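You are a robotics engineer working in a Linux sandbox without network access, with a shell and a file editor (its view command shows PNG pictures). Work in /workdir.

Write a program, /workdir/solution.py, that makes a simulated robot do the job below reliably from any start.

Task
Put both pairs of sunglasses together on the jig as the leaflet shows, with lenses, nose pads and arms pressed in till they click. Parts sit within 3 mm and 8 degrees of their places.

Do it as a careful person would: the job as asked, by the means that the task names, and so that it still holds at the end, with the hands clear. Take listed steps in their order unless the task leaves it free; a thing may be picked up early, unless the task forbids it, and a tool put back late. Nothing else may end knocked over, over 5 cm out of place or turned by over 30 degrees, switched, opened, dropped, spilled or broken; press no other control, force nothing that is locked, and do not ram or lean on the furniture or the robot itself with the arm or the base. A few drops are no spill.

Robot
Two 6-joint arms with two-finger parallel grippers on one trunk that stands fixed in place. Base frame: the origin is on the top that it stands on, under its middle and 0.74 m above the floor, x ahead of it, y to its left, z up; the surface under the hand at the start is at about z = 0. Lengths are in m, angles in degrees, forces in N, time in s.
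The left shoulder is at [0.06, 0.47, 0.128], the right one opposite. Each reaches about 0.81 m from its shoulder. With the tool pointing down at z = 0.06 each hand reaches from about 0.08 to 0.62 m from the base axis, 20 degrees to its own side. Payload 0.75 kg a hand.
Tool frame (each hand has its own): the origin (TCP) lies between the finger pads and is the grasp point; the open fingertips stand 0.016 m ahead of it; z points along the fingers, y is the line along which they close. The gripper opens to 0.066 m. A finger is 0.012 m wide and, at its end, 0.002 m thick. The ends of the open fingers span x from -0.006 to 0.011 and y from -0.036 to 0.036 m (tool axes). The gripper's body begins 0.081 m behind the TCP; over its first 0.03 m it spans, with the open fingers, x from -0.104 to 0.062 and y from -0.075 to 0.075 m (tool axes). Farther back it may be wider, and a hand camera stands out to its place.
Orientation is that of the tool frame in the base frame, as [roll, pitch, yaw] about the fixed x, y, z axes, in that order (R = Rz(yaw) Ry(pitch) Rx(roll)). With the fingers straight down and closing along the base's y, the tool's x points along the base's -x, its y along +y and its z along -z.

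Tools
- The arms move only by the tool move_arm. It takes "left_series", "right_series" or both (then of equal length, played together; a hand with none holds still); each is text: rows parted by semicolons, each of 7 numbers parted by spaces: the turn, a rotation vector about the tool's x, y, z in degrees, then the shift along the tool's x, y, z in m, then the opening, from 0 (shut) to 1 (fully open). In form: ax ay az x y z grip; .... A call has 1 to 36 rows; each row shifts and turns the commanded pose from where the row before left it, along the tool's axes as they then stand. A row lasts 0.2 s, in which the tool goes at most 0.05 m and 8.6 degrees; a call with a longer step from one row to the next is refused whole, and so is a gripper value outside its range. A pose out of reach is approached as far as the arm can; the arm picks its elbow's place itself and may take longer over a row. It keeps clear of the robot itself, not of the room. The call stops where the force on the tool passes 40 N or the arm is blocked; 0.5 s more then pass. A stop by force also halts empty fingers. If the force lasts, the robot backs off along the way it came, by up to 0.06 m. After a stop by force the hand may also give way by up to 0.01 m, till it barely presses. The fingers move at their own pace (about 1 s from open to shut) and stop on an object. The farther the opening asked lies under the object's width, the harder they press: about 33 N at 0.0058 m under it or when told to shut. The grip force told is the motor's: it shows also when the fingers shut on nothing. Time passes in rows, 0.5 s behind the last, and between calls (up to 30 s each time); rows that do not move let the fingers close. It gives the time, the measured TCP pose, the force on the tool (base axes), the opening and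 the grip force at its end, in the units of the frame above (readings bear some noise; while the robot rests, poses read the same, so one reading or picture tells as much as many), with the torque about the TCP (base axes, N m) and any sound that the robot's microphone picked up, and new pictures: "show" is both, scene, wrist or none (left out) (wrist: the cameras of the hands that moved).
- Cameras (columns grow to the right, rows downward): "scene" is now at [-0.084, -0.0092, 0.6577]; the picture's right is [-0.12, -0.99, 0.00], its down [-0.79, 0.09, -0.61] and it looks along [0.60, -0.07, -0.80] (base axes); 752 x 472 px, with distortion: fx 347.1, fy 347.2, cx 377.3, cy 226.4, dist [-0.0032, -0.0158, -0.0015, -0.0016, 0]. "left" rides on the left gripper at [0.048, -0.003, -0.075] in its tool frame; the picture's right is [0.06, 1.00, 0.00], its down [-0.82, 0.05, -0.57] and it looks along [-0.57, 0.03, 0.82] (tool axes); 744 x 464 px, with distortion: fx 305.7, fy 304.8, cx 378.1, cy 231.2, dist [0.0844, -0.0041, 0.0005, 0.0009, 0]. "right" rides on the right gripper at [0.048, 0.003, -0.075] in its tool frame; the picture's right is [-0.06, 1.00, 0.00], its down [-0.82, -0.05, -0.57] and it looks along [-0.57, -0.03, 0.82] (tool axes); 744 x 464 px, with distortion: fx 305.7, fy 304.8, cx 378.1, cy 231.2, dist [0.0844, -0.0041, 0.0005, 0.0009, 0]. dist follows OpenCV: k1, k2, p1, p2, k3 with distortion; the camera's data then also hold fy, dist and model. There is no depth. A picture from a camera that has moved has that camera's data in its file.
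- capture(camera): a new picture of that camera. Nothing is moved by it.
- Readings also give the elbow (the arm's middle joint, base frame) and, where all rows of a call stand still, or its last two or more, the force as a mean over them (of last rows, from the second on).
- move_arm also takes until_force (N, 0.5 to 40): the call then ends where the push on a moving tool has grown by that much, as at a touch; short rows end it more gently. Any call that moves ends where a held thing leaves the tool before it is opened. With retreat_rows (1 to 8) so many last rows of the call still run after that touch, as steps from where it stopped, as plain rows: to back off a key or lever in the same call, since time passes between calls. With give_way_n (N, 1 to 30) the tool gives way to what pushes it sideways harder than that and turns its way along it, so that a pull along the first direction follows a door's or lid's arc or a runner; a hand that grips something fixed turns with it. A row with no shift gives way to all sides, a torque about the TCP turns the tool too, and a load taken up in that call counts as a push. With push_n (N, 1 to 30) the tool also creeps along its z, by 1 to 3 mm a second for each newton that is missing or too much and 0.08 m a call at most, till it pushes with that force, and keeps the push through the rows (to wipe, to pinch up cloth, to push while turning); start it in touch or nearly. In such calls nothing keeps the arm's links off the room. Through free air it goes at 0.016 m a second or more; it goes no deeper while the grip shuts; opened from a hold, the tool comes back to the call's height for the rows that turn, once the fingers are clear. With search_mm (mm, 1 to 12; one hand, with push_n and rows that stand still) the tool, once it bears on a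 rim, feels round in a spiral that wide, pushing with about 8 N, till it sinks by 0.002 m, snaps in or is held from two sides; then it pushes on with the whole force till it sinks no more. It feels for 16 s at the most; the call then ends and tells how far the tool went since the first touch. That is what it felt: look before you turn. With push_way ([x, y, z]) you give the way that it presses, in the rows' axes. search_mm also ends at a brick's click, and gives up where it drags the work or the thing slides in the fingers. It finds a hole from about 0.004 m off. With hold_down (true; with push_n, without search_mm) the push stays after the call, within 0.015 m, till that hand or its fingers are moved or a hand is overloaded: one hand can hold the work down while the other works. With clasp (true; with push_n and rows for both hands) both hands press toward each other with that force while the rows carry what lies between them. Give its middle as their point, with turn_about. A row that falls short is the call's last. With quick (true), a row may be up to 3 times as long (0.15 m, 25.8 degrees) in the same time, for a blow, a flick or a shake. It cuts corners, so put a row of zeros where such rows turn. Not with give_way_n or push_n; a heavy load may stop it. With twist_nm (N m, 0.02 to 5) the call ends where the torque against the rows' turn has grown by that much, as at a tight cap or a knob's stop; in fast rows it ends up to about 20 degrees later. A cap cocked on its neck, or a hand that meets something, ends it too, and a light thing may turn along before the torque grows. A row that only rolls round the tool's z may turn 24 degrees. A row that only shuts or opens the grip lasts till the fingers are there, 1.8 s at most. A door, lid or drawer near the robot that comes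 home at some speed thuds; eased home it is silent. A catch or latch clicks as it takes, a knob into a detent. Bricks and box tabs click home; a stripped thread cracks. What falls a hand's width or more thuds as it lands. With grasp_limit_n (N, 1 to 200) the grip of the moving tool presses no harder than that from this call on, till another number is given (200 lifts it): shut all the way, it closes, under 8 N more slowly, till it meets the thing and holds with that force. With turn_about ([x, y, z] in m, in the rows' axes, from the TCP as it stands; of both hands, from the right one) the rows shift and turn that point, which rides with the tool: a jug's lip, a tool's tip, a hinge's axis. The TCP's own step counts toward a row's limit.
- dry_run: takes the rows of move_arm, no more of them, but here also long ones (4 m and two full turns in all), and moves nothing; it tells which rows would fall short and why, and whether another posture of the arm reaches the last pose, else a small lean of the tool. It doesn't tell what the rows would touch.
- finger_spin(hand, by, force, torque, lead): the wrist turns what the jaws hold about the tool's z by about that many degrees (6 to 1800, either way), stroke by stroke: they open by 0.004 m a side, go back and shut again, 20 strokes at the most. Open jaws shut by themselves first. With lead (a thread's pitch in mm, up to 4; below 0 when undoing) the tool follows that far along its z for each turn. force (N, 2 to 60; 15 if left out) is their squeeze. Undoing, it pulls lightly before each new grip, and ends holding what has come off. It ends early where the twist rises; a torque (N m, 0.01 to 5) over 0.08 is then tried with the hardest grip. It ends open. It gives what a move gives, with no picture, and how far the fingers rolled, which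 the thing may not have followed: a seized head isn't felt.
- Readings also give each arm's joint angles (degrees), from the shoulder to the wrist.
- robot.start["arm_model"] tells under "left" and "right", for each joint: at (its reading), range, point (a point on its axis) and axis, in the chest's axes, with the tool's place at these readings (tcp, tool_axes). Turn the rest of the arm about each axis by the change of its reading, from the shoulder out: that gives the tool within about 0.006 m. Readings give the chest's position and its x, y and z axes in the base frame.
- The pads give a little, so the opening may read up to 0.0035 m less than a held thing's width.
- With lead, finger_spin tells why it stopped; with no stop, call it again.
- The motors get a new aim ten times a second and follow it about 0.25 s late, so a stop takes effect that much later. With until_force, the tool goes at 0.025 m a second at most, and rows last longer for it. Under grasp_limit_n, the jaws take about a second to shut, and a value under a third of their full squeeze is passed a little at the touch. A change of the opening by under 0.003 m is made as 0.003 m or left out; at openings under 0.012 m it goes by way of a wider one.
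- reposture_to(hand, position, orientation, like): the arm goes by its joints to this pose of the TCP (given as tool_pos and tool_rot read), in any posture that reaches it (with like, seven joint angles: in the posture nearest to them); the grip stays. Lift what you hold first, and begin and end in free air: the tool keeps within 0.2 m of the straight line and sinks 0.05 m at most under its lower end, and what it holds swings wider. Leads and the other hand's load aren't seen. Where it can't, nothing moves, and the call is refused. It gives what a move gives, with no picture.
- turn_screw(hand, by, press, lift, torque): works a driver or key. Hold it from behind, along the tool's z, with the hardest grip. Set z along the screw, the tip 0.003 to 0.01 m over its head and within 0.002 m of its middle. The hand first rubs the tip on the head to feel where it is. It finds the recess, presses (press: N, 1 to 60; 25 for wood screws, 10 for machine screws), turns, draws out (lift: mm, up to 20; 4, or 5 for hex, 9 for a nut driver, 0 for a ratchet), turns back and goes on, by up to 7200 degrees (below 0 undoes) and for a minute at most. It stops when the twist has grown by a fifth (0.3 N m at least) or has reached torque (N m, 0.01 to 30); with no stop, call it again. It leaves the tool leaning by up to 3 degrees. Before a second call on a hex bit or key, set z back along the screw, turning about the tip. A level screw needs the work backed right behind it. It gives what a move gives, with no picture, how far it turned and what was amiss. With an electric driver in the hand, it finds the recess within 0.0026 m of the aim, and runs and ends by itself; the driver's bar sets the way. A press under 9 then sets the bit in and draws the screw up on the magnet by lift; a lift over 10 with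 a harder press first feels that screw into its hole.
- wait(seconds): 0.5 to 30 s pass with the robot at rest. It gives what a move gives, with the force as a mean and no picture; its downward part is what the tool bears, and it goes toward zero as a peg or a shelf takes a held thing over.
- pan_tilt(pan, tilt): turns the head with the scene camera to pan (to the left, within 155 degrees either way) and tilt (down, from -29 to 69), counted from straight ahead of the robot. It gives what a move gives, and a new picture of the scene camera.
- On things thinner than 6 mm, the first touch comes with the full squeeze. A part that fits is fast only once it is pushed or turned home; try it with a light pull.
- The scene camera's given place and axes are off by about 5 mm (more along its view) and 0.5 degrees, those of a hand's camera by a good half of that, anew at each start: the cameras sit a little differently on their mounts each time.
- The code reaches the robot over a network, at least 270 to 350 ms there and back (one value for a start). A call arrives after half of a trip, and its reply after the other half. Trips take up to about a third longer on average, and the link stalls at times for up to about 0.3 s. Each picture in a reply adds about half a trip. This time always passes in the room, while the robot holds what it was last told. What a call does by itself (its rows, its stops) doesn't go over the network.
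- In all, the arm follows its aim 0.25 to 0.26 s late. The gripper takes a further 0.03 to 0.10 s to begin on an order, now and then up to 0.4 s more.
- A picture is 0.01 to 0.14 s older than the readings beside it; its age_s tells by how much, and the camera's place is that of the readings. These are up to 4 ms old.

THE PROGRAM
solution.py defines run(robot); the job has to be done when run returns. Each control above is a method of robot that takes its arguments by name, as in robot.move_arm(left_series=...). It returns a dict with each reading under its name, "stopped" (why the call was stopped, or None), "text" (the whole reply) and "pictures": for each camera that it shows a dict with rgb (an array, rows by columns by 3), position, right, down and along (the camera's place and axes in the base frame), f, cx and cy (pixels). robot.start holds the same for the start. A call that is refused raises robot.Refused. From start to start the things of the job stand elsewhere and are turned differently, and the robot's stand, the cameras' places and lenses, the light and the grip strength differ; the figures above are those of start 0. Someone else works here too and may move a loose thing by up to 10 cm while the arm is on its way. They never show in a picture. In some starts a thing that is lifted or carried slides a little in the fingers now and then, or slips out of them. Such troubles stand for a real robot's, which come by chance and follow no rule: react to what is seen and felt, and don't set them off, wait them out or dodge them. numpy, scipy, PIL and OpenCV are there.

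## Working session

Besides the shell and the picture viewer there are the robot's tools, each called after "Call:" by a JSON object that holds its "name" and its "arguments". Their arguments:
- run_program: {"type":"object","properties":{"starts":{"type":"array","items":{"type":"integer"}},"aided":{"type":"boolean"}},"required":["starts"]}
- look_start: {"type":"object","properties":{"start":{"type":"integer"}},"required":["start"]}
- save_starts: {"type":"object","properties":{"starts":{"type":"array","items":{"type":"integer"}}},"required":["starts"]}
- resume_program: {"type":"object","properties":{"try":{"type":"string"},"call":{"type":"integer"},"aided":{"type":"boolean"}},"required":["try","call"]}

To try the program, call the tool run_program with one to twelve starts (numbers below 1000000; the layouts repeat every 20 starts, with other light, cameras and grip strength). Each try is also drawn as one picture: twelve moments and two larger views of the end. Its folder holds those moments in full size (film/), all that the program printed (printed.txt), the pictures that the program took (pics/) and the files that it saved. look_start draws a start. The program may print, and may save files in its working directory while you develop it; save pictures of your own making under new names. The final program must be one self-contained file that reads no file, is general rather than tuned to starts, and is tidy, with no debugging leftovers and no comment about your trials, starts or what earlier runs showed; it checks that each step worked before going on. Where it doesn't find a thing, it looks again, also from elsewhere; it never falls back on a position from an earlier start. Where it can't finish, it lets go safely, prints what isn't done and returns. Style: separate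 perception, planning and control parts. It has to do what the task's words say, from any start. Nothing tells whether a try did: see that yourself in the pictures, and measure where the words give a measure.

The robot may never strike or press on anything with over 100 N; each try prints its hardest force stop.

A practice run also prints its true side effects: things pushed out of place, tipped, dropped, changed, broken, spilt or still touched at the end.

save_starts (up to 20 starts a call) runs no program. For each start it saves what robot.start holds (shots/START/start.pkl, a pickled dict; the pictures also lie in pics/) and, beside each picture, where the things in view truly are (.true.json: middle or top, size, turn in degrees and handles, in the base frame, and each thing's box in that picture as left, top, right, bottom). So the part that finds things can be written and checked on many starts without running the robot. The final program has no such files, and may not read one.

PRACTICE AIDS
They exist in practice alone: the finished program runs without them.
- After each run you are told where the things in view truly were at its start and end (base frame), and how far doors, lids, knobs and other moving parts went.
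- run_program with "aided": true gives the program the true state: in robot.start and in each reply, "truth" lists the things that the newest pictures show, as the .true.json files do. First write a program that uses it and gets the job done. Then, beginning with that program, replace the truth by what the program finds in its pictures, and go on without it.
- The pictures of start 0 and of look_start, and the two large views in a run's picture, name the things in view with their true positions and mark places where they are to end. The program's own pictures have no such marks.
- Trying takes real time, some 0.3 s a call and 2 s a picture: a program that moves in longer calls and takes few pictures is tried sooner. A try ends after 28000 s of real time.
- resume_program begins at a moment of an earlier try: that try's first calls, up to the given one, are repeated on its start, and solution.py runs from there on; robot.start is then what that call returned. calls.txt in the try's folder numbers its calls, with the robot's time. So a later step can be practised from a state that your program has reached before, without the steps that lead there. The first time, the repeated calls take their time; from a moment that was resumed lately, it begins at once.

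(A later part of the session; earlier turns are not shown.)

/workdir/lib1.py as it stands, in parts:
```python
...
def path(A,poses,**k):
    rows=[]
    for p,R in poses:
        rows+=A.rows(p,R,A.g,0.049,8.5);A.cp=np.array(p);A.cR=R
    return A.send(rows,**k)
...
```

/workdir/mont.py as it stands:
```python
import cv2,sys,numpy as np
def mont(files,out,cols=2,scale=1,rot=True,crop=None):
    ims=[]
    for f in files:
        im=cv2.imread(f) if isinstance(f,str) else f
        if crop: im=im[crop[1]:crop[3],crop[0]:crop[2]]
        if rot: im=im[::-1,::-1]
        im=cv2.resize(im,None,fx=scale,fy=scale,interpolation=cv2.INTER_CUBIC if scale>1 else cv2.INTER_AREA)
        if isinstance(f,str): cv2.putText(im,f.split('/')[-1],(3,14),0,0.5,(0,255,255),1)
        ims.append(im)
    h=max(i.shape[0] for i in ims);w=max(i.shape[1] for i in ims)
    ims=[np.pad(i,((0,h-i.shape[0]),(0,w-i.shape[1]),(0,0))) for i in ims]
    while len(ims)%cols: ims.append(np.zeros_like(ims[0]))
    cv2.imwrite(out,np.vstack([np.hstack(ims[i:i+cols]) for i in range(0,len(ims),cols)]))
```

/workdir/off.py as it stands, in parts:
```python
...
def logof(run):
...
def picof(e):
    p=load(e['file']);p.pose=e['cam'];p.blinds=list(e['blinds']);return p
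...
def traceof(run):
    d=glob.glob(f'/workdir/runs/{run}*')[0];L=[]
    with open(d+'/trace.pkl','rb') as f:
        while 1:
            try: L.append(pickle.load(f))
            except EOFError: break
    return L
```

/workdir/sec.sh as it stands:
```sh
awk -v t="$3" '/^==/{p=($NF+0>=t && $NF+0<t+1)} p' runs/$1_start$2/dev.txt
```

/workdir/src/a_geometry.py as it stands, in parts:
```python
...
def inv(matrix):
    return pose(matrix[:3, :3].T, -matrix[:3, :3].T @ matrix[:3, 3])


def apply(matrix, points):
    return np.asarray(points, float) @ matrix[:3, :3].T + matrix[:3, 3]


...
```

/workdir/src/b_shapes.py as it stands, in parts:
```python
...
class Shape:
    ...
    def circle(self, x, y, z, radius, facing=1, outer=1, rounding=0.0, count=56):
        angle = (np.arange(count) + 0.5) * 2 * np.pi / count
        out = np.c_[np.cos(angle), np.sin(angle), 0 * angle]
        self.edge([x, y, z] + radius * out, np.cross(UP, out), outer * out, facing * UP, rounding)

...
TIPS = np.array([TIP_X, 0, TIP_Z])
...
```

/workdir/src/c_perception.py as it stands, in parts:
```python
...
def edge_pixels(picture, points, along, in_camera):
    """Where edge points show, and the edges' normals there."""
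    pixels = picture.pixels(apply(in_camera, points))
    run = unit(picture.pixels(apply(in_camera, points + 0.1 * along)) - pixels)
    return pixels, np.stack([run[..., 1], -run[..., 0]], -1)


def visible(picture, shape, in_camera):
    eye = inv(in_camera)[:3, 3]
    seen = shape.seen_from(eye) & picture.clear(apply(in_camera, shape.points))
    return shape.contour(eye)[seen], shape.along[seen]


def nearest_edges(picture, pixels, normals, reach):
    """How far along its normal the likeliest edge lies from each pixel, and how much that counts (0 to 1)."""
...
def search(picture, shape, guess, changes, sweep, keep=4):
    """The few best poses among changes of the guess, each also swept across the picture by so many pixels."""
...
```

```bash
cd /workdir && sh sec.sh 044 102 439 | cut -c1-130 | head -75
```

```text
== tortoiseshell arm [ 13.05 -65.55   3.55] 439.2
   plan [19.  1.  0.  0.]
   margin 20 [ -8.61   0.    56.5    0.   133.     0.  ]
   39 board  0.93 343 [-4.63  3.57 -4.07  0.2  -0.22 -0.08]
   39 part   0.93 136 [ 0.04 -0.08  0.06 -0.05  0.24  0.71]
   slide [-1.2   0.53  0.38] [ 0.13 -0.02  0.45]
   40 board  0.92 300 [ 4.18  0.28  2.45  0.09 -0.36  0.44]
   40 part   0.95 125 [ 0.37 -0.06 -0.03 -0.03  0.32  0.13]
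   slide [-1.43 -0.83  0.94] [0.48 0.12 0.5 ]
   settle 1 2s [ 0.67 -0.22] 0.55 [-0.17 -0.01  0.38] [-0.28  0.17]
   slide [-0.91 -0.79  0.8 ] [ 0.36 -0.29 -0.04]
   settle 3 5s [ 0.07 -0.05] 1.08 [0.38 0.01 0.16] [-0.03  0.07]
   41 board  0.87 244 [ 0.95 -1.    1.09 -0.04 -0.11  0.19]
   41 part   0.99 107 [ 0.44 -0.09  0.05 -0.04  0.68 -0.13]
   settle 3 12s [0.09 0.19] 0.55 [0.2  0.06 0.23] [0.1  0.02]
   grip 4.2 [-0.23 -0.   -0.25  0.28  0.05  0.09] [-0.55 -0.41  0.16  0.08 -0.31 -0.2 ]
   slide [0.66 0.66 0.1 ] [-0.33 -0.38  0.06]
   slide [ 1.74 -2.49 -0.72] [ 0.56  0.39 -0.01]
   42 held   1.00 147 [-1.69  0.08 -0.11  0.11  1.14  0.07]
   42 rack   0.54  75 [14.74 15.15 42.44 -1.89 -7.69 -1.55]
   -> held 484.8
   SLID 0.7651006711409396 114 0.9733333333333334 146 [ 0.71  0.03 -2.76  0.   -0.71  0.02]
   43 held   0.97 146 [ 0.  0.  0. -0.  0. -0.]
   43 jig    0.73 591 [-4.45  8.38 -8.52  0.68  0.48  0.1 ]
   43 front  0.75 423 [ 0.01 -0.04  0.09 -0.11 -0.14  0.13]
   slide [-0.21  3.26 -6.21] [-1.02 -0.35 -0.19]
   44 held   0.98 146 [ 1.23 -0.   -0.72  0.   -1.72 -0.  ]
   44 jig    0.76 403 [ 1.03 -2.32  3.59 -0.39  0.36 -0.  ]
   44 front  0.82 333 [ 0.11  0.02 -0.03  0.01  0.07  0.25]
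   slide [-7.03 -3.74 -5.85] [-0.76 -0.74  0.44]
   settle 4 8s [6.95 5.21] -2.60 [ 0.28 -0.58  1.06] [-0.12  0.1 ]
   45 held   0.97 145 [-0.35 -0.36 -0.06 -0.41  0.45  0.04]
   45 jig    0.66 302 [ 1.21 -1.63  2.73 -0.65  1.03  1.38]
   45 front  0.87 273 [ 0.04  0.03 -0.03  0.03  0.01  0.11]
   45 socket 0.82  27 [-0.25 -0.01 -0.05  0.   -0.   -0.  ]
   miss [9.36 5.08] -3.52
   settle 4 18s [-0.3  0. ] 0.35 [-0.29  0.3   0.35] [-0.21 -0.05]
   46 held   0.90 136 [ 0.5   0.01 -0.64  0.   -0.28  0.05]
   46 jig    0.59 254 [11.48  0.1   0.66 -0.23  4.64  5.32]
   46 front  0.81 225 [-0.35 -0.08  0.13  0.12  0.06  0.52]
   46 socket 0.65  22 [-0.13 -0.01 -0.08 -0.   -0.   -0.  ]
   miss [11.87  1.97] 1.58
   settle 9 25s [0.49 0.03] 0.26 [-0.26 -0.01  0.13] [-0.47  0.16]
   47 held   0.96 143 [-0.16  0.02 -0.14  0.    0.16  0.05]
   47 jig    0.72 234 [-1.97 -2.26  0.82  0.66  0.06  0.98]
   47 front  0.86 215 [-0.06 -0.02  0.04  0.06  0.06  0.1 ]
   47 socket 0.91  30 [-0.08  0.15 -0.03 -0.   -0.    0.  ]
   miss [-0.76 -2.37] -0.41
   settle 9 31s [-0.57  0.66] 3.58 [ 0.19 -0.   -0.18] [-0.51  0.29]
   48 held   0.99 148 [-0.2  -0.   -0.14 -0.01  0.18  0.05]
   48 jig    0.77 226 [-0.32  0.15 -0.25 -0.02  0.05 -0.12]
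   48 front  0.89 203 [ 0.   -0.01  0.01 -0.01  0.07  0.01]
   48 socket 0.97  32 [-0.16  0.18 -0.03 -0.   -0.    0.  ]
   miss [-0.93  0.95] 3.84
   settle 8 24s [-0.01 -0.32] 0.44 [-0.08 -0.02 -0.  ] [-0.48  0.25]
   49 held   1.00 149 [-0.18  0.01 -0.14 -0.01  0.16  0.06]
   49 jig    0.75 249 [-0.16  0.69  0.45 -0.54 -0.16 -0.56]
   49 front  0.89 227 [-0.03 -0.   -0.    0.06 -0.07  0.05]
   49 socket 0.91  32 [-0.55 -0.01 -0.16 -0.   -0.    0.  ]
   miss [-0.65  0.47] 0.25
   sink [ 5.04 -0.55]
   off [1.2  0.35 2.99]
   push 4 [ 1.2   0.57 -0.34] [-1.22  2.75  2.77]
   push 8 [ 2.79 -0.52 -3.24] [-1.09  4.01  5.71]
   push 12 [ 3.14 -1.45 -4.61] [-0.03  2.39  9.34]
   push 16 [ 5.04 -2.5  -5.72] [ 0.47  0.   13.89]
   push 20 [ 9.63 -3.03 -7.29] [ 0.94  0.41 16.25]
   push 24 [12.34 -2.83 -8.46] [ 2.61 -1.88 18.38]
!! 625.1 None ['heard: pop']
   push 28 [ 17.54  -1.9  -10.74] [ 2.34  0.81 20.42]
   push 32 [ 21.66  -1.1  -12.28] [ 2.86 -0.91 23.46]
   SLID 0.38562091503267976 59 0.8918918918918919 132 [-18.84  -0.     4.99   0.14  21.08   0.39]
   50 held   0.89 132 [ 0.  0.  0.  0. -0. -0.]
   50 jig    0.31  93 [ 3.33  0.69 -4.84  4.2   1.51 -0.8 ]
   50 jig    0.26  69 [12.34 -6.91 10.2  -3.08  1.05  0.52]
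```

```bash
cd /workdir && python - <<'E'
import glob,re,numpy as np
np.set_printoptions(precision=1,suppress=True,linewidth=170)
from collections import defaultdict
D=defaultdict(list)
for d in sorted(glob.glob('runs/044*')):
    kind=None;k=0;phase='pick'
    for l in open(d+'/dev.txt'):
        if l.startswith('=='): kind=l.split()[2];k=0;phase='pick'
        elif l.startswith('   ->'): phase=l.split()[1];k=0
        elif l[:1].isalpha() and kind: phase='x'
        elif l.startswith('   slide') and phase!='x':
            v=[float(x) for x in re.findall(r'-?[\d.]+(?:e-?\d+)?',l[8:])];D[kind,phase,k].append(v[:3]);k+=1
for k in sorted(D):
    a=np.array(D[k]);print(k,len(a),'mean',a.mean(0),'sd',a.std(0),'zmin %.1f zmax %.1f xy %.1f'%(a[:,2].min(),a[:,2].max(),np.hypot(*a[:,:2].T).max()))
E
```

```text
('arm', 'held', 0) 14 mean [ 0.2  0.7 -3.6] sd [0.5 1.9 2.9] zmin -11.5 zmax 0.9 xy 3.9
('arm', 'held', 1) 13 mean [-0.6 -0.3 -2.7] sd [2.  1.3 1.6] zmin -5.8 zmax 0.0 xy 8.0
('arm', 'held', 2) 12 mean [-0.8  1.8 -7.1] sd [0.7 1.4 3.5] zmin -12.9 zmax -1.0 xy 4.2
('arm', 'pick', 0) 16 mean [-0.7  0.9 -0.8] sd [1.7 1.3 1.8] zmin -4.4 zmax 1.9 xy 4.6
('arm', 'pick', 1) 16 mean [-0.4  0.4  0.4] sd [1.3 1.4 1.3] zmin -2.5 zmax 2.1 xy 3.6
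('arm', 'pick', 2) 16 mean [-0.3  0.8  0.3] sd [0.9 1.2 1.2] zmin -1.9 zmax 2.7 xy 3.9
('arm', 'pick', 3) 16 mean [ 0.2 -0.1 -0. ] sd [0.5 0.5 0.3] zmin -0.6 zmax 0.7 xy 1.4
('arm', 'pick', 4) 16 mean [ 0.9  0.3 -1.3] sd [1.  1.2 1.1] zmin -4.1 zmax 0.4 xy 3.4
('front', 'held', 0) 16 mean [ 0.3 -0.3 -1.4] sd [1.1 0.9 3.3] zmin -6.8 zmax 6.4 xy 2.6
('front', 'held', 1) 15 mean [ 0.8  0.3 -1. ] sd [0.8 1.6 1.9] zmin -4.9 zmax 2.2 xy 3.9
('front', 'held', 2) 15 mean [ 0.3  0.  -4.3] sd [1.2 1.1 2.9] zmin -8.8 zmax 1.8 xy 2.4
('front', 'held', 3) 2 mean [ 0.  -0.  -3.5] sd [1.  0.6 0.8] zmin -4.4 zmax -2.7 xy 1.2
('front', 'loose', 0) 3 mean [-0.1  0.5  1.4] sd [0.4 0.7 1. ] zmin 0.1 zmax 2.6 xy 1.4
('front', 'loose', 1) 3 mean [1.  0.1 0.6] sd [0.5 0.5 1.1] zmin -0.5 zmax 2.1 xy 1.5
('front', 'loose', 2) 3 mean [0.5 0.6 1.6] sd [0.5 0.6 0.9] zmin 0.4 zmax 2.6 xy 1.4
('front', 'loose', 3) 3 mean [ 0.2  0.2 -4.2] sd [0.2 0.2 2. ] zmin -5.7 zmax -1.3 xy 0.7
('front', 'loose', 4) 3 mean [ 0.7  0.9 -4.8] sd [1.1 0.3 2.5] zmin -7.0 zmax -1.4 xy 2.2
('front', 'pick', 0) 14 mean [ 1.8 -0.5  4.2] sd [0.9 1.8 1.2] zmin 1.8 zmax 6.0 xy 5.2
('front', 'pick', 1) 14 mean [ 1.8 -0.4  3.6] sd [1.1 2.  0.8] zmin 2.4 zmax 4.7 xy 4.1
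('front', 'pick', 2) 14 mean [ 1.  -0.2  2. ] sd [0.7 1.5 1.1] zmin 0.6 zmax 4.3 xy 3.5
('front', 'pick', 3) 14 mean [ 0.4 -0.2  0. ] sd [0.8 0.7 0.9] zmin -2.2 zmax 1.4 xy 2.3
('front', 'pick', 4) 14 mean [ 0.4 -0.3 -0.5] sd [1.2 0.8 1. ] zmin -2.5 zmax 1.7 xy 2.9
('lens', 'held', 0) 22 mean [-0.1  0.6 -2.6] sd [1.1 1.5 3.1] zmin -9.6 zmax 1.5 xy 3.7
('lens', 'held', 1) 22 mean [ 0.1  0.1 -1.4] sd [1.  1.1 1.5] zmin -3.5 zmax 2.5 xy 2.7
('lens', 'held', 2) 22 mean [-0.2  0.2 -3.1] sd [1.2 1.1 3.1] zmin -11.1 zmax 3.1 xy 3.4
('lens', 'laid', 0) 21 mean [-0.2  0.1 -0.5] sd [0.7 1.2 2.5] zmin -5.0 zmax 3.4 xy 3.0
('lens', 'laid', 1) 21 mean [ 0.   0.4 -3.4] sd [1.3 1.4 2.8] zmin -9.7 zmax 1.0 xy 4.0
('lens', 'pick', 0) 23 mean [-0.8 -0.1 -0.7] sd [1.4 1.4 1.5] zmin -3.8 zmax 1.8 xy 3.9
('lens', 'pick', 1) 22 mean [-0.4 -0.1 -0.5] sd [1.1 1.2 1.4] zmin -3.1 zmax 1.9 xy 3.8
('lens', 'pick', 2) 22 mean [-0.4 -0.  -0.4] sd [1.2 1.2 1.4] zmin -3.8 zmax 1.7 xy 3.9
('lens', 'pick', 3) 22 mean [ 0.1 -0.1 -1.3] sd [0.8 0.8 1.3] zmin -5.8 zmax 0.3 xy 2.1
('lens', 'pick', 4) 22 mean [ 0.1 -0.2 -1.7] sd [0.8 1.1 1.4] zmin -6.6 zmax 0.6 xy 2.9
('lens', 'pick', 5) 2 mean [-1.1  1.7 -1.7] sd [0.6 0.4 0.6] zmin -2.3 zmax -1.1 xy 2.7
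('nose', 'held', 0) 10 mean [-0.6  0.5 -2. ] sd [1.5 2.6 2.2] zmin -5.7 zmax 0.7 xy 6.1
('nose', 'held', 1) 10 mean [-0.6 -0.2 -2.6] sd [1.  1.5 1.7] zmin -6.0 zmax 0.3 xy 4.2
('nose', 'held', 2) 10 mean [-0.3  0.6 -5.2] sd [0.7 0.7 2.4] zmin -9.3 zmax -1.6 xy 2.5
('nose', 'pick', 0) 10 mean [-0.6  1.  -0.1] sd [1.3 2.5 2.1] zmin -5.6 zmax 2.3 xy 5.8
('nose', 'pick', 1) 10 mean [0.2 0.4 0.7] sd [1.4 0.7 1.7] zmin -3.8 zmax 3.2 xy 3.3
('nose', 'pick', 2) 10 mean [ 0.1  0.8 -0. ] sd [1.  1.2 1.1] zmin -1.6 zmax 1.5 xy 3.3
('nose', 'pick', 3) 10 mean [ 0.4  0.4 -0.1] sd [0.7 0.5 1.2] zmin -2.9 zmax 1.2 xy 1.4
('nose', 'pick', 4) 10 mean [-0.  -0.7 -0.7] sd [1.5 0.8 1.2] zmin -3.1 zmax 0.9 xy 2.9
```

```bash
cd /workdir && python - <<'E'
exec(open('off.py').read())
np.set_printoptions(precision=2,suppress=True,linewidth=170,floatmode='fixed')
T=traceof('044_start102');last=None
for e in T:
    if 445<e['t']<525 and e['side']=='left':
        j=e['joints'][[0,1,3]]
        print('%.0f'%e['t'],apply(e['pose'],TIPS).round(0).astype(int),'dj',j-last if last is not None else 0,'lead',e['lead'][:3],'strain',e['strain'],'l-s',(e['lead'][:3]-e['strain'])[1:],'rest',e['rest'][1:3]);last=j
E
```

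```text
447 [371 272  66] dj 0 lead [-0.08  0.75  0.16] strain [-0.13  0.27  0.40] l-s [ 0.48 -0.24] rest [-0.35  0.19]
448 [372 272  64] dj [0.00 0.40 0.00] lead [-0.01  0.37  0.19] strain [-0.00  0.30  0.37] l-s [ 0.07 -0.18] rest [-0.35  0.19]
451 [381 272  63] dj [-1.90  0.90 -0.70] lead [-0.15  0.65 -0.78] strain [-0.20  0.33 -0.47] l-s [ 0.32 -0.31] rest [-0.35  0.19]
452 [382 273  63] dj [ 0.20  0.40 -0.40] lead [ 0.14  0.32 -0.33] strain [ 0.10  0.36 -0.47] l-s [-0.05  0.13] rest [-0.35  0.19]
454 [394 272  52] dj [-1.90  3.10 -1.10] lead [-0.13  0.49 -0.26] strain [-0.24  0.45 -0.39] l-s [0.05 0.13] rest [-0.28  0.17]
456 [396 273  52] dj [-0.40  0.10 -0.10] lead [ 0.01  0.51 -0.14] strain [-0.14  0.45 -0.27] l-s [0.05 0.12] rest [-0.28  0.17]
458 [397 272  53] dj [0.00 0.00 0.10] lead [0.13 0.52 0.24] strain [-0.10  0.35  0.37] l-s [ 0.17 -0.13] rest [-0.19  0.16]
460 [396 272  51] dj [0.10 0.20 0.00] lead [0.17 0.49 0.31] strain [0.05 0.29 0.27] l-s [0.19 0.03] rest [-0.10  0.09]
461 [396 273  51] dj [0.00 0.00 0.10] lead [0.17 0.46 0.26] strain [0.05 0.28 0.25] l-s [0.18 0.00] rest [-0.03  0.07]
463 [397 272  52] dj [-0.20  0.10 -0.60] lead [-0.12  0.40 -0.30] strain [-0.11  0.24 -0.58] l-s [0.15 0.27] rest [-0.03  0.07]
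468 [397 272  52] dj [0.00 0.00 0.00] lead [-0.02  0.42  0.07] strain [ 0.09  0.19 -0.17] l-s [0.22 0.23] rest [0.02 0.12]
473 [397 272  52] dj [0.00 0.00 0.10] lead [ 0.21  0.49 -0.06] strain [-0.07  0.28  0.31] l-s [ 0.21 -0.37] rest [0.07 0.15]
475 [397 272  51] dj [0.00 0.00 0.00] lead [0.05 0.09 0.04] strain [-0.06 -0.12 -0.02] l-s [0.21 0.06] rest [0.10 0.02]
476 [398 271  52] dj [0.00 0.00 0.00] lead [-0.01  0.02 -0.00] strain [ 0.03 -0.03  0.26] l-s [ 0.05 -0.26] rest [0.10 0.02]
478 [398 272  52] dj [ 0.10 -0.10  1.00] lead [ 0.36 -0.04  0.83] strain [0.32 0.51 1.27] l-s [-0.55 -0.45] rest [0.10 0.02]
484 [398 272 101] dj [ 0.00 -7.70 -2.90] lead [-0.03 -0.70 -0.51] strain [ 0.08 -0.94 -0.75] l-s [0.24 0.25] rest [0.10 0.02]
485 [398 272 101] dj [ 0.00  0.00 -0.10] lead [ 0.05 -0.63 -0.50] strain [ 0.06 -0.78 -0.53] l-s [0.15 0.03] rest [0.10 0.02]
490 [307  29 107] dj [ 31.00  31.10 -46.90] lead [-0.09  0.33 -1.00] strain [ 0.02  0.68 -0.68] l-s [-0.35 -0.32] rest [0.10 0.02]
491 [307  29 107] dj [ 0.00  0.10 -0.30] lead [-0.11  0.22 -0.79] strain [ 0.19  0.51 -0.60] l-s [-0.28 -0.19] rest [0.10 0.02]
494 [350  37  86] dj [-5.80  2.60 -0.60] lead [-0.03  0.17 -0.62] strain [-0.10  0.58 -0.50] l-s [-0.41 -0.12] rest [0.10 0.02]
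495 [350  36  86] dj [ 0.00  0.00 -0.10] lead [-0.04  0.05 -0.43] strain [-0.13  0.55 -0.49] l-s [-0.50  0.05] rest [0.10 0.02]
498 [360  29  81] dj [-1.90  1.60 -3.10] lead [-0.90 -0.20  0.05] strain [-0.44  0.91 -0.57] l-s [-1.12  0.62] rest [0.10 0.02]
500 [360  26  78] dj [0.00 0.00 0.50] lead [-0.83 -1.43  0.42] strain [-0.75 -0.72  0.48] l-s [-0.71 -0.06] rest [0.10 0.02]
502 [360  27  79] dj [-0.10 -0.20  0.20] lead [-1.28 -1.80  0.51] strain [-1.00 -1.52  0.09] l-s [-0.29  0.42] rest [-0.10 -0.00]
503 [360  28  80] dj [ 0.00 -0.20  0.20] lead [-1.30 -1.73  0.64] strain [-0.97 -1.52  0.41] l-s [-0.21  0.23] rest [-0.15  0.10]
505 [360  28  80] dj [0.00 0.00 0.00] lead [-1.29 -1.65  0.45] strain [-0.95 -1.55  0.33] l-s [-0.10  0.11] rest [-0.16  0.14]
506 [360  28  80] dj [ 0.00 -0.10  0.10] lead [-1.27 -1.58  0.41] strain [-1.03 -1.54  0.39] l-s [-0.04  0.03] rest [-0.15  0.13]
508 [360  28  81] dj [0.00 0.00 0.00] lead [-1.25 -1.58  0.49] strain [-0.99 -1.35  0.40] l-s [-0.22  0.09] rest [-0.12  0.10]
511 [371  35  83] dj [-0.60  0.70 -0.70] lead [ 0.18  0.22 -0.56] strain [ 0.12  0.47 -0.52] l-s [-0.25 -0.04] rest [-0.12  0.10]
516 [369  32  84] dj [ 0.40  0.00 -0.10] lead [ 0.15 -0.57 -0.10] strain [-0.07 -0.28  0.23] l-s [-0.29 -0.32] rest [-0.15  0.07]
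521 [368  33  84] dj [ 0.00 -0.10  0.10] lead [ 0.18 -0.56 -0.17] strain [ 0.03 -0.38  0.24] l-s [-0.18 -0.41] rest [-0.19 -0.03]
```

```bash
cd /workdir && python - <<'E'
exec(open('off.py').read())
np.set_printoptions(precision=2,suppress=True,linewidth=170,floatmode='fixed')
S=[]
for d in sorted(glob.glob('runs/044*')):
    T=traceof(os.path.basename(d))
    for side in('left','right'): S.append([e for e in T if e['side']==side])
def ev(g0,D,gmax,lim,mix=0):
    E=[]
    for T in S:
        if len(T)<10: continue
        rest=np.array([-.75,-.35])
        for a,b in zip(T,T[1:]):
            dj=(b['joints']-a['joints'])[[1,3]];dist=np.linalg.norm(b['pose'][:3,3]-a['pose'][:3,3]);obs=b['lead'][1:3]-np.sign(dj)*0.5
            if 6<dist<60 and np.abs(b['strain']).max()<1.3 and np.abs(a['strain']).max()<1.3:
                r=b['rest'][1:3] if g0 is None else rest
                E.append(np.where(np.abs(dj)>.8,obs-r,np.nan)*np.sign(1)+0j+1j*np.sign(dj))
            if g0 is not None and np.abs(b['strain']).max()<lim:
                z=(b['lead']-b['strain'])[1:3]
                if mix and dist<60: z=np.where(np.abs(dj)>.8,(1-mix)*z+mix*obs,z)
                rest=rest+min(g0+dist/D,gmax)*(z-rest)
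    E=np.array(E);out=[]
    for k in(0,1):
        for s in(1,-1):
            v=E[:,k].real[(E[:,k].imag==s)&~np.isnan(E[:,k].real)];out.append('%d %+.2f±%.2f max %.2f'%(len(v),v.mean(),v.std(),np.percentile(abs(v-v.mean()),99)))
    return ' | '.join(out)
print('now',ev(None,0,0,0))
for p in((.25,150,.8,1.2),(.25,300,.8,1.2),(.4,150,.9,1.2),(.15,100,.9,1.2),(.5,150,1,1.2),(.25,150,.8,2),(.25,150,.8,9),(.25,150,.8,1.2,.5)): print(p,ev(*p))
E
```

```text
now 280 +0.14±0.85 max 1.71 | 168 -0.21±0.41 max 1.24 | 203 -0.08±0.42 max 1.13 | 207 +0.05±0.87 max 0.98Traceback (most recent call last):
  File "<stdin>", line 27, in <module>
  File "<stdin>", line 18, in ev
ValueError: operands could not be broadcast together with shapes (6,) (3,) 
```

```bash
cd /workdir && cat > restfit.py <<'E'
exec(open('off.py').read())
np.set_printoptions(precision=2,suppress=True,linewidth=170,floatmode='fixed')
S=[]
for d in sorted(glob.glob('runs/%s*'%sys.argv[1])):
    T=traceof(os.path.basename(d))
    for side in('left','right'): S.append([e for e in T if e['side']==side])
def ev(g0,D,gmax,lim,mix=0):
    E=[]
    for T in S:
        if len(T)<10: continue
        rest=np.array([-.75,-.35])
        for a,b in zip(T,T[1:]):
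            if np.abs(b['lead']).max()>4: continue
            dj=(b['joints']-a['joints'])[[1,3]];dist=np.linalg.norm(b['pose'][:3,3]-a['pose'][:3,3]);obs=b['lead'][1:3]-np.sign(dj)*0.5
            if 6<dist<60 and np.abs(b['strain']).max()<1.3 and np.abs(a['strain']).max()<1.3:
                r=b['rest'][1:3] if g0 is None else rest
                E.append(np.where(np.abs(dj)>.8,obs-r,np.nan)+1j*np.sign(dj))
            if g0 is not None and np.abs(b['strain']).max()<lim:
                z=b['lead'][1:3]-b['strain'][1:3]
                if mix and dist<60: z=np.where(np.abs(dj)>.8,(1-mix)*z+mix*obs,z)
                rest=rest+min(g0+dist/D,gmax)*(z-rest)
    E=np.array(E);out=[]
    for k in(0,1):
        for s in(1,-1):
            v=E[:,k].real[(E[:,k].imag==s)&~np.isnan(E[:,k].real)];out.append('%d %+.2f±%.2f max %.2f'%(len(v),v.mean(),v.std(),np.percentile(abs(v-v.mean()),98)))
    return ' | '.join(out)
print('now',ev(None,0,0,0))
for p in((.25,150,.8,1.2),(.25,300,.8,1.2),(.4,150,.9,1.2),(.15,100,.9,1.2),(.5,150,1,1.2),(.25,150,.8,2),(.25,150,.8,9),(.25,150,.8,1.2,.5)): print(p,ev(*p))
E
python restfit.py 044
```

```text
now 277 +0.07±0.41 max 0.91 | 168 -0.21±0.41 max 1.05 | 202 -0.09±0.37 max 0.99 | 205 -0.03±0.26 max 0.59
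(0.25, 150, 0.8, 1.2) 277 -0.09±0.27 max 0.64 | 168 -0.21±0.30 max 0.76 | 202 +0.03±0.28 max 0.67 | 205 +0.00±0.27 max 0.70
(0.25, 300, 0.8, 1.2) 277 -0.09±0.26 max 0.63 | 168 -0.21±0.30 max 0.76 | 202 +0.03±0.28 max 0.66 | 205 +0.01±0.27 max 0.70
(0.4, 150, 0.9, 1.2) 277 -0.07±0.27 max 0.64 | 168 -0.21±0.30 max 0.71 | 202 +0.03±0.29 max 0.70 | 205 -0.00±0.29 max 0.78
(0.15, 100, 0.9, 1.2) 277 -0.09±0.28 max 0.68 | 168 -0.21±0.30 max 0.82 | 202 +0.04±0.29 max 0.69 | 205 +0.01±0.27 max 0.68
(0.5, 150, 1, 1.2) 277 -0.07±0.28 max 0.64 | 168 -0.20±0.31 max 0.72 | 202 +0.04±0.30 max 0.67 | 205 -0.00±0.30 max 0.83
(0.25, 150, 0.8, 2) 277 -0.09±0.26 max 0.63 | 168 -0.20±0.30 max 0.71 | 202 +0.02±0.28 max 0.64 | 205 +0.01±0.27 max 0.74
(0.25, 150, 0.8, 9) 277 -0.07±0.27 max 0.64 | 168 -0.10±0.45 max 1.45 | 202 +0.03±0.28 max 0.63 | 205 +0.04±0.34 max 0.96
(0.25, 150, 0.8, 1.2, 0.5) 277 -0.07±0.26 max 0.61 | 168 -0.20±0.30 max 0.74 | 202 +0.03±0.28 max 0.66 | 205 +0.01±0.26 max 0.69
```

```bash
cd /workdir && sh sec.sh 044 109 1363 | cut -c1-110 | grep -v "settle\|slide" | sed -n 10,48p; echo; sh sec.sh 044 111 7.  | cut -c1-110 | grep -v "settle\|slide" | head -5;  grep -n "== coral front" runs/044_start111/dev.txt
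```

```text
   grip 44.3 [-0.04  0.47  0.05  0.23  0.53  0.9 ] [ 0.02  0.3  -0.11 -0.1  -0.1   0.  ]
  104 held   1.00  62 [ 0.01 -0.03  0.03 -0.18 -0.13  0.  ]
   -> held 1399.5
  105 held   0.87  54 [0.05 0.03 0.13 0.29 0.55 0.  ]
  105 jig    0.69 286 [ 3.98 -2.48 -0.69 -0.11 -0.71 -0.51]
  105 front  0.87 113 [ 0.22 -0.    0.2   0.04 -0.03 -0.11]
  106 held   0.97  60 [-0.01  0.    0.08 -0.97 -0.67 -0.  ]
  106 jig    0.71 271 [ 1.32  0.82  0.19  0.16  0.16 -0.11]
  106 front  0.82 176 [ 0.08 -0.01  0.16  0.03 -0.08 -0.06]
  107 jig    0.77 245 [ 0.74  0.24  0.28  0.04 -0.06 -0.07]
  107 front  0.76 162 [ 0.08 -0.03  0.18 -0.01 -0.11 -0.05]
   miss [ 0.63 -0.59] 2.45
  108 jig    0.71 239 [-0.07  0.01  0.02 -0.03  0.03 -0.04]
  108 front  0.72 163 [ 0.02 -0.02  0.12  0.03 -0.12 -0.  ]
   miss [-0.05 -0.28] 1.57
   -> laid 1438.9
  109 jig    0.58 369 [-1.07 -0.32  0.06 -0.07 -0.15  0.17]
  109 jig    0.47 206 [-0.7   0.43  1.61 -0.54 -2.64  0.38]
coral lens: the jig is not where it was
   round 0.8116883116883117 [302.22 -96.85  -3.44   0.48   0.08   0.55] 0.890840652446675 [ 325.72 -409.7    -
  110 jig    0.54 402 [ -1.88 -10.43   2.04  -1.     2.3   -2.66]
  110 jig    0.43 190 [ -5.23 -10.87   9.32   0.61   6.38  -1.67]
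coral lens: the jig is not where it was
   round 0.8111888111888111 [302.23 -96.87  -3.45   0.46   0.13   0.53] 0.8971141781681304 [ 325.74 -409.7    
  111 jig    0.58 453 [ -1.61 -10.74   2.19  -1.22   2.16  -2.73]
  111 jig    0.40 182 [ -3.93 -10.44   7.89   0.77   5.34  -1.74]
coral lens: the jig is not where it was
   round 0.8241758241758241 [302.23 -96.87  -3.42   0.47   0.09   0.53] 0.8983688833124216 [ 325.79 -409.74   
  112 jig    0.56 431 [ -1.53 -10.44   2.1   -1.14   2.26  -2.75]
  112 jig    0.43 187 [ -0.48 -12.6    5.82   0.31   1.62  -0.23]
coral lens: the jig is not where it was

== coral front [0. 0. 0.] 7.8
   56 jig    0.72 414 [ 0.69  0.89  6.97 -1.32 -2.41  1.83]
   57 board  0.93 1006 [ 8.16 -2.71 11.41 -2.25 -2.23  2.06]
   plan [17.8  7.   0.   0. ]
   margin 20 [   0.    -30.87   10.79 -124.72  124.72    5.45]
304:== coral front [0. 0. 0.] 7.8
```

```bash
cd /workdir && cat sec.sh; sed -n '/== coral front/,$p' runs/044_start111/dev.txt | cut -c1-110 | grep -v "settle\|slide" | head -42
```

```text
awk -v t="$3" '/^==/{p=($NF+0>=t && $NF+0<t+1)} p' runs/$1_start$2/dev.txt
== coral front [0. 0. 0.] 7.8
   56 jig    0.72 414 [ 0.69  0.89  6.97 -1.32 -2.41  1.83]
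   57 board  0.93 1006 [ 8.16 -2.71 11.41 -2.25 -2.23  2.06]
   plan [17.8  7.   0.   0. ]
   margin 20 [   0.    -30.87   10.79 -124.72  124.72    5.45]
   58 board  0.86 768 [-8.74  4.55 -0.75  0.01  1.03  0.93]
   58 part   0.86 365 [ 0.01 -0.01 -0.06  0.24  0.01 -0.07]
   59 board  0.83 579 [-3.04  3.28  1.    0.37  0.35  0.45]
   59 part   0.83 358 [-0.02  0.04 -0.08  0.07  0.04 -0.  ]
   60 board  0.86 549 [-1.34  1.66  0.53  0.17  0.1   0.34]
   60 part   0.89 385 [-0.01  0.05 -0.05  0.07 -0.02  0.03]
   grip 54.1 [-0.45 -0.27  0.22 -0.01  0.14  0.41] [-0.07 -0.13 -0.09  0.1  -0.   -0.  ]
   61 held   0.85 360 [-0.03  0.4   0.05 -0.03  0.1   0.06]
   -> held 720.9
   62 held   0.86 361 [-0.02  0.   -0.02 -0.02  0.07  0.02]
   62 jig    0.64 319 [-3.39 -0.37 -2.14 -1.32  0.1   1.07]
   63 held   0.85 358 [ 0.03 -0.01 -0.04 -0.04 -0.04  0.02]
   63 jig    0.58 399 [-3.19  4.36 -1.46  0.76  0.41 -0.34]
   63 jig    0.59 233 [-3.35 15.9  -1.16  0.78 -2.23 -0.36]
coral front: the jig is not where it was
   round 0.748036253776435 [355.14  97.3   -9.02  -0.24  -0.14   0.41] 0.8927477017364658 [ 235.17 -223.19  -1
   64 held   0.82 348 [ 0.05  0.02 -0.1  -0.07 -0.01  0.02]
   64 jig    0.71 170 [ 2.01 -5.06 14.15 -3.83 -3.49  3.07]
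   65 held   0.83 352 [ 0.05  0.01 -0.14 -0.18 -0.15 -0.01]
   65 board  0.93 164 [ 6.9  -2.89 11.55 -2.06 -2.13  2.28]
   66 held   0.84 354 [ 0.01  0.05 -0.13 -0.16 -0.03  0.03]
   66 jig    0.62 320 [-3.18  3.53 -8.    0.81  0.76 -0.73]
   67 jig    0.59 421 [-4.45  3.45 -3.18  1.1  -0.12  0.  ]
   67 jig    0.60 237 [-4.5  19.17 -2.96  1.06 -0.39  0.  ]
   SLID 0.5083135391923991 214 0.8952380952380953 376 [-0.35 -0.33  2.1   2.79  0.46  0.63]
   68 held   0.90 376 [-0. -0.  0.  0.  0.  0.]
   68 jig    0.65 381 [  0.38 -14.31   0.58   0.04   0.66   0.1 ]
   miss [  2.22 -13.83] 3.61
   69 jig    0.70 317 [-0.28  0.53  0.27  0.08  0.48  0.04]
   miss [0.34 0.42] 0.25
   sink [ 2.75  0.6   0.3   0.1  -0.1 ]
   -> laid 816.4
   70 jig    0.57 605 [ 2.47 -1.63 -0.14  0.12 -0.29 -0.27]
   70 jig    0.55 363 [ 1.61 -1.2   2.06  1.    1.41  0.16]
coral front: the jig is not where it was
   round 0.7397094430992736 [355.53  98.23  -9.24  -0.13  -0.21   0.55] 0.8927477017364658 [ 235.19 -223.21  -
   71 jig    0.67 361 [ 1.38  0.79  6.26 -1.51 -2.41  1.54]
```

```bash
cd /workdir && cat >> off.py <<'E'

def hitmap(run,n,name='jig',idx=0,k=1,gamma=.6):
    L=logof(run);e=[e for e in L if e['n']==n and e['name']==name][idx];p=picof(e);c=inv(p.pose)@e['pose']
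    P,T=visible(p,e['shape'],c);px,nr=edge_pixels(p,P,T,c);o,w=nearest_edges(p,px,nr,2)
    im=cv2.resize((255*(p.rgb[...,::-1]/255.)**gamma).astype(np.uint8),None,fx=k,fy=k,interpolation=cv2.INTER_CUBIC)
    for u,oo,ww in zip(px,o,w):
        col=(255,128,0) if ww==0 else (0,255,0) if abs(oo)<.9 else (0,0,255)
        cv2.circle(im,tuple(int(v) for v in np.round(((u+.5)*k-.5)*16)),14,col,-1,cv2.LINE_AA,4)
    im=np.ascontiguousarray(im[::-1,::-1]);cv2.putText(im,'%s %d'%(run,n),(3,16),0,.6,(0,255,255),2);return im
E
python - <<'E'
exec(open('off.py').read())
mont([hitmap('044_start109',109),hitmap('044_start111',63),hitmap('044_start111',70),hitmap('044_start102',int(re.search(r'(\d+) jig',open('runs/044_start102/dev.txt').read().split('== coral arm')[1]).group(1)))],'pics/a.png',2,1,False)
E
```

```text
(no output)
```

View /workdir/pics/a.png

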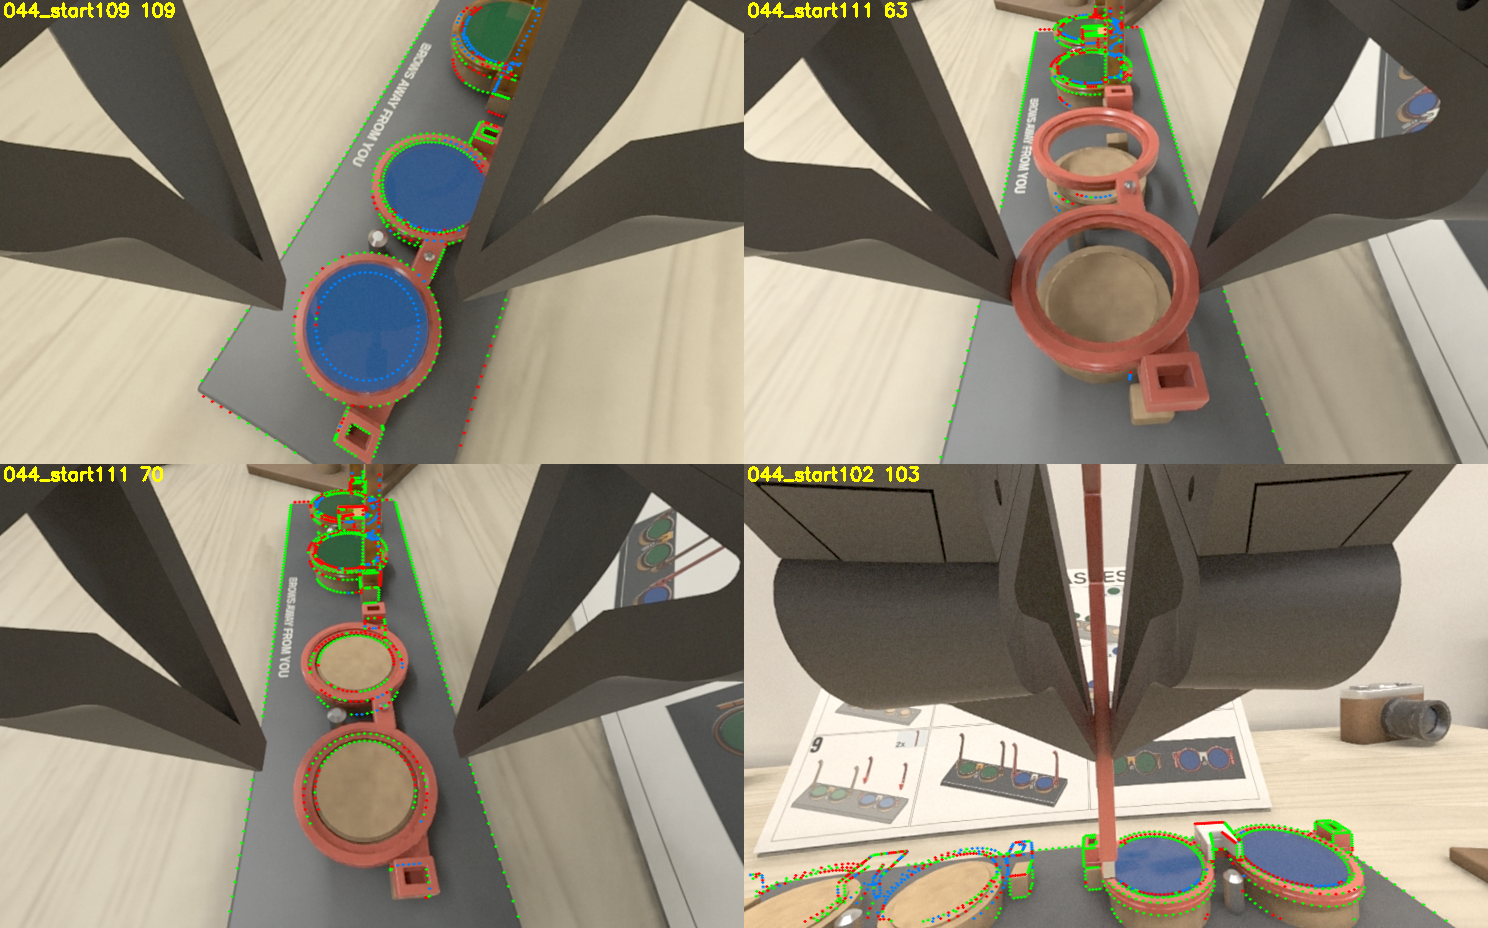

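```bash
cd /workdir && sh sec.sh 044 108 1003 | cut -c1-150 | grep -v "settle" | sed -n 1,50p; sh sec.sh 044 114 939 | cut -c1-130 | grep -v "settle"|head -30;  sh sec.sh 044 114 1001 | cut -c1-130 | grep -v "settle" | head -12
```

```text
== coral lens [  0.  -33.5   2.5] 1003.1
   plan [  13.43    1.   -105.    120.  ]
   margin 20 [  -1.85   -6.89   13.33 -136.54 -104.77  -14.35]
   86 board  0.98 170 [12.83  6.09 11.25  0.32 -4.09  0.51]
   86 part   1.00  80 [ 0.02  0.03  0.04  0.    0.   -0.19]
   slide [-2.26  0.77 -3.39] [-0.67 -0.92  0.85]
   87 board  0.94 223 [-1.03 -4.01 -1.72 -0.26  0.18 -0.58]
   87 part   1.00  80 [-0.01  0.08  0.07  0.03 -0.02 -0.05]
   slide [-2.19  0.09 -3.11] [-0.52 -0.72  0.25]
   slide [-0.73 -0.06 -2.23] [-0.11 -0.79  0.58]
   88 board  0.93 183 [-0.58 -2.4  -0.42 -0.19  0.02 -0.18]
   88 part   0.97  78 [ 0.01  0.13  0.15  0.01  0.01 -0.01]
   grip 44.2 [-0.58 -0.77  0.43  0.57  0.35  0.54] [ 0.06  0.09 -0.09  0.1   0.1   0.  ]
   slide [ 0.42 -0.48 -0.39] [-0.17 -0.14  0.45]
   89 held   0.94  59 [-0.12  0.01  0.29  0.06 -0.61  0.  ]
   slide [ 0.47 -2.02 -1.45] [-0.3  -0.19  0.32]
   -> held 1041.4
!! 1053.8 stopped in row 6 (right hand): the held thing left the tool; the commanded pose is now the measured one ['heard: thud']
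coral lens: stopped in row 6 (right hand): the held thing left the tool; the commanded pose is now the measured one
   slide [1.41 0.38 0.78] [-0.09  0.28  0.35]
   plan [  13.43    1.   -105.    120.  ]
   margin 20 [  -1.52   -5.66   13.9  -139.26 -106.86   -8.52]
   90 loose  1.00  80 [  -2.57   11.3  -141.81    1.4     2.22    5.8 ]
!! 1077.3 stopped in row 11 (right hand): the force on the tool passed its limit at 42 N (the readings are from after the stop); the commanded pose is
coral lens: stopped in row 11 (right hand): the force on the tool passed its limit at 42 N (the readings are from after the stop); the commanded pose 
   slide [ 4.05 -1.42  1.9 ] [0.12 0.68 0.53]
   plan [  18.    0. -120.  120.]
   margin 20 [   1.52   -5.66   13.9  -106.12 -138.3    -6.49]
!! 1089.9 stopped in row 13 (right hand): the force on the tool passed its limit at 62 N (the readings are from after the stop); the commanded pose is
coral lens: stopped in row 13 (right hand): the force on the tool passed its limit at 62 N (the readings are from after the stop); the commanded pose 
   slide [ 4.17 -0.48  0.76] [-0.17  0.26  0.45]
   plan [  18.    0. -120.  120.]
   margin 20 [   1.52   -5.66   13.9  -106.12 -138.3    -6.49]
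!! 1102.4 stopped in row 10 (right hand): the force on the tool passed its limit at 78 N (the readings are from after the stop); the commanded pose is
coral lens: stopped in row 10 (right hand): the force on the tool passed its limit at 78 N (the readings are from after the stop); the commanded pose 
   slide [ 3.25 -1.45 -0.77] [0.13 0.33 0.25]
== coral lens [ 0.  33.5  2.5] 939.6
   plan [ 13.63   1.   105.   -90.  ]
   margin 20 [  -1.85    6.89   13.33  136.54 -104.77   14.35]
coral lens: there is no way to a pose
   slide [-0.13  0.21 -2.9 ] [ 0.28 -0.11  0.3 ]
   plan [ 13.63   1.   105.   -90.  ]
   margin 20 [  -1.52    5.66   13.9   139.26 -106.86    8.52]
   71 board  0.73 250 [-9.5   3.01 -0.73  0.99  0.17  0.85]
   71 part   1.00  80 [ 0.17 -0.1   0.1   0.01  0.   -0.  ]
   slide [-3.97 -2.05 -3.58] [ 0.11 -0.58 -0.18]
   72 board  0.93 256 [ 3.86 -0.25 -0.36 -0.22  0.33 -0.31]
   72 part   1.00  80 [ 0.06 -0.09  0.11  0.02  0.01  0.25]
   slide [-6.03 -2.97 -7.2 ] [ 0.33 -1.08 -0.22]
   73 board  0.92 178 [ 3.2   0.28  0.32 -0.16 -0.02 -0.26]
   73 part   1.00  73 [ 0.06 -0.09  0.08 -0.04  0.01  0.24]
   slide [-5.87 -2.99 -5.84] [ 0.7  -1.03  0.05]
   slide [-2.95 -1.03 -3.27] [ 0.47 -0.75 -0.49]
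   74 board  0.56  98 [ 0.49  0.43  0.49 -0.22 -0.23 -0.35]
   74 part   0.15  12 [ 0.04  0.43 -0.   -0.    0.    0.  ]
   74 loose  0.56  39 [ 4.04  8.31 -2.61 -1.57 -9.    4.48]
coral lens: the lens is not where it was
   slide [-2.64 -1.38 -1.48] [ 0.42 -0.26  0.34]
   75 gone   0.00   0 [0. 0. 0. 0. 0. 0.]
   76 scene  0.00   0 [0. 0. 0. 0. 0. 0.]
== coral lens [  0.  -33.5   2.5] 1001.6
   plan [  13.43    1.   -105.    120.  ]
   margin 20 [   4.14   -4.14   13.9   -66.39 -160.28   -4.06]
   77 board  0.78 266 [-5.75 17.72  4.71  3.48 -0.87  2.01]
   77 part   1.00  80 [ 0.08  0.11  0.03 -0.    0.   -0.05]
   slide [-3.18 -1.35  1.6 ] [0.25 0.43 0.5 ]
   78 board  0.92 310 [ 5.95 -4.41 -2.17 -0.31  0.7  -0.38]
   78 part   0.97  78 [-0.03  0.08  0.17  0.01 -0.   -0.12]
!! 1020.4 stopped in row 5 (right hand): the force on the tool passed its limit at 60 N (the readings are from after the stop); th
coral lens: stopped in row 5 (right hand): the force on the tool passed its limit at 60 N (the readings are from after the stop); 
   slide [1.36 0.6  0.32] [-0.08 -0.06 -0.1 ]
   plan [  13.43    1.   -105.    120.  ]
```

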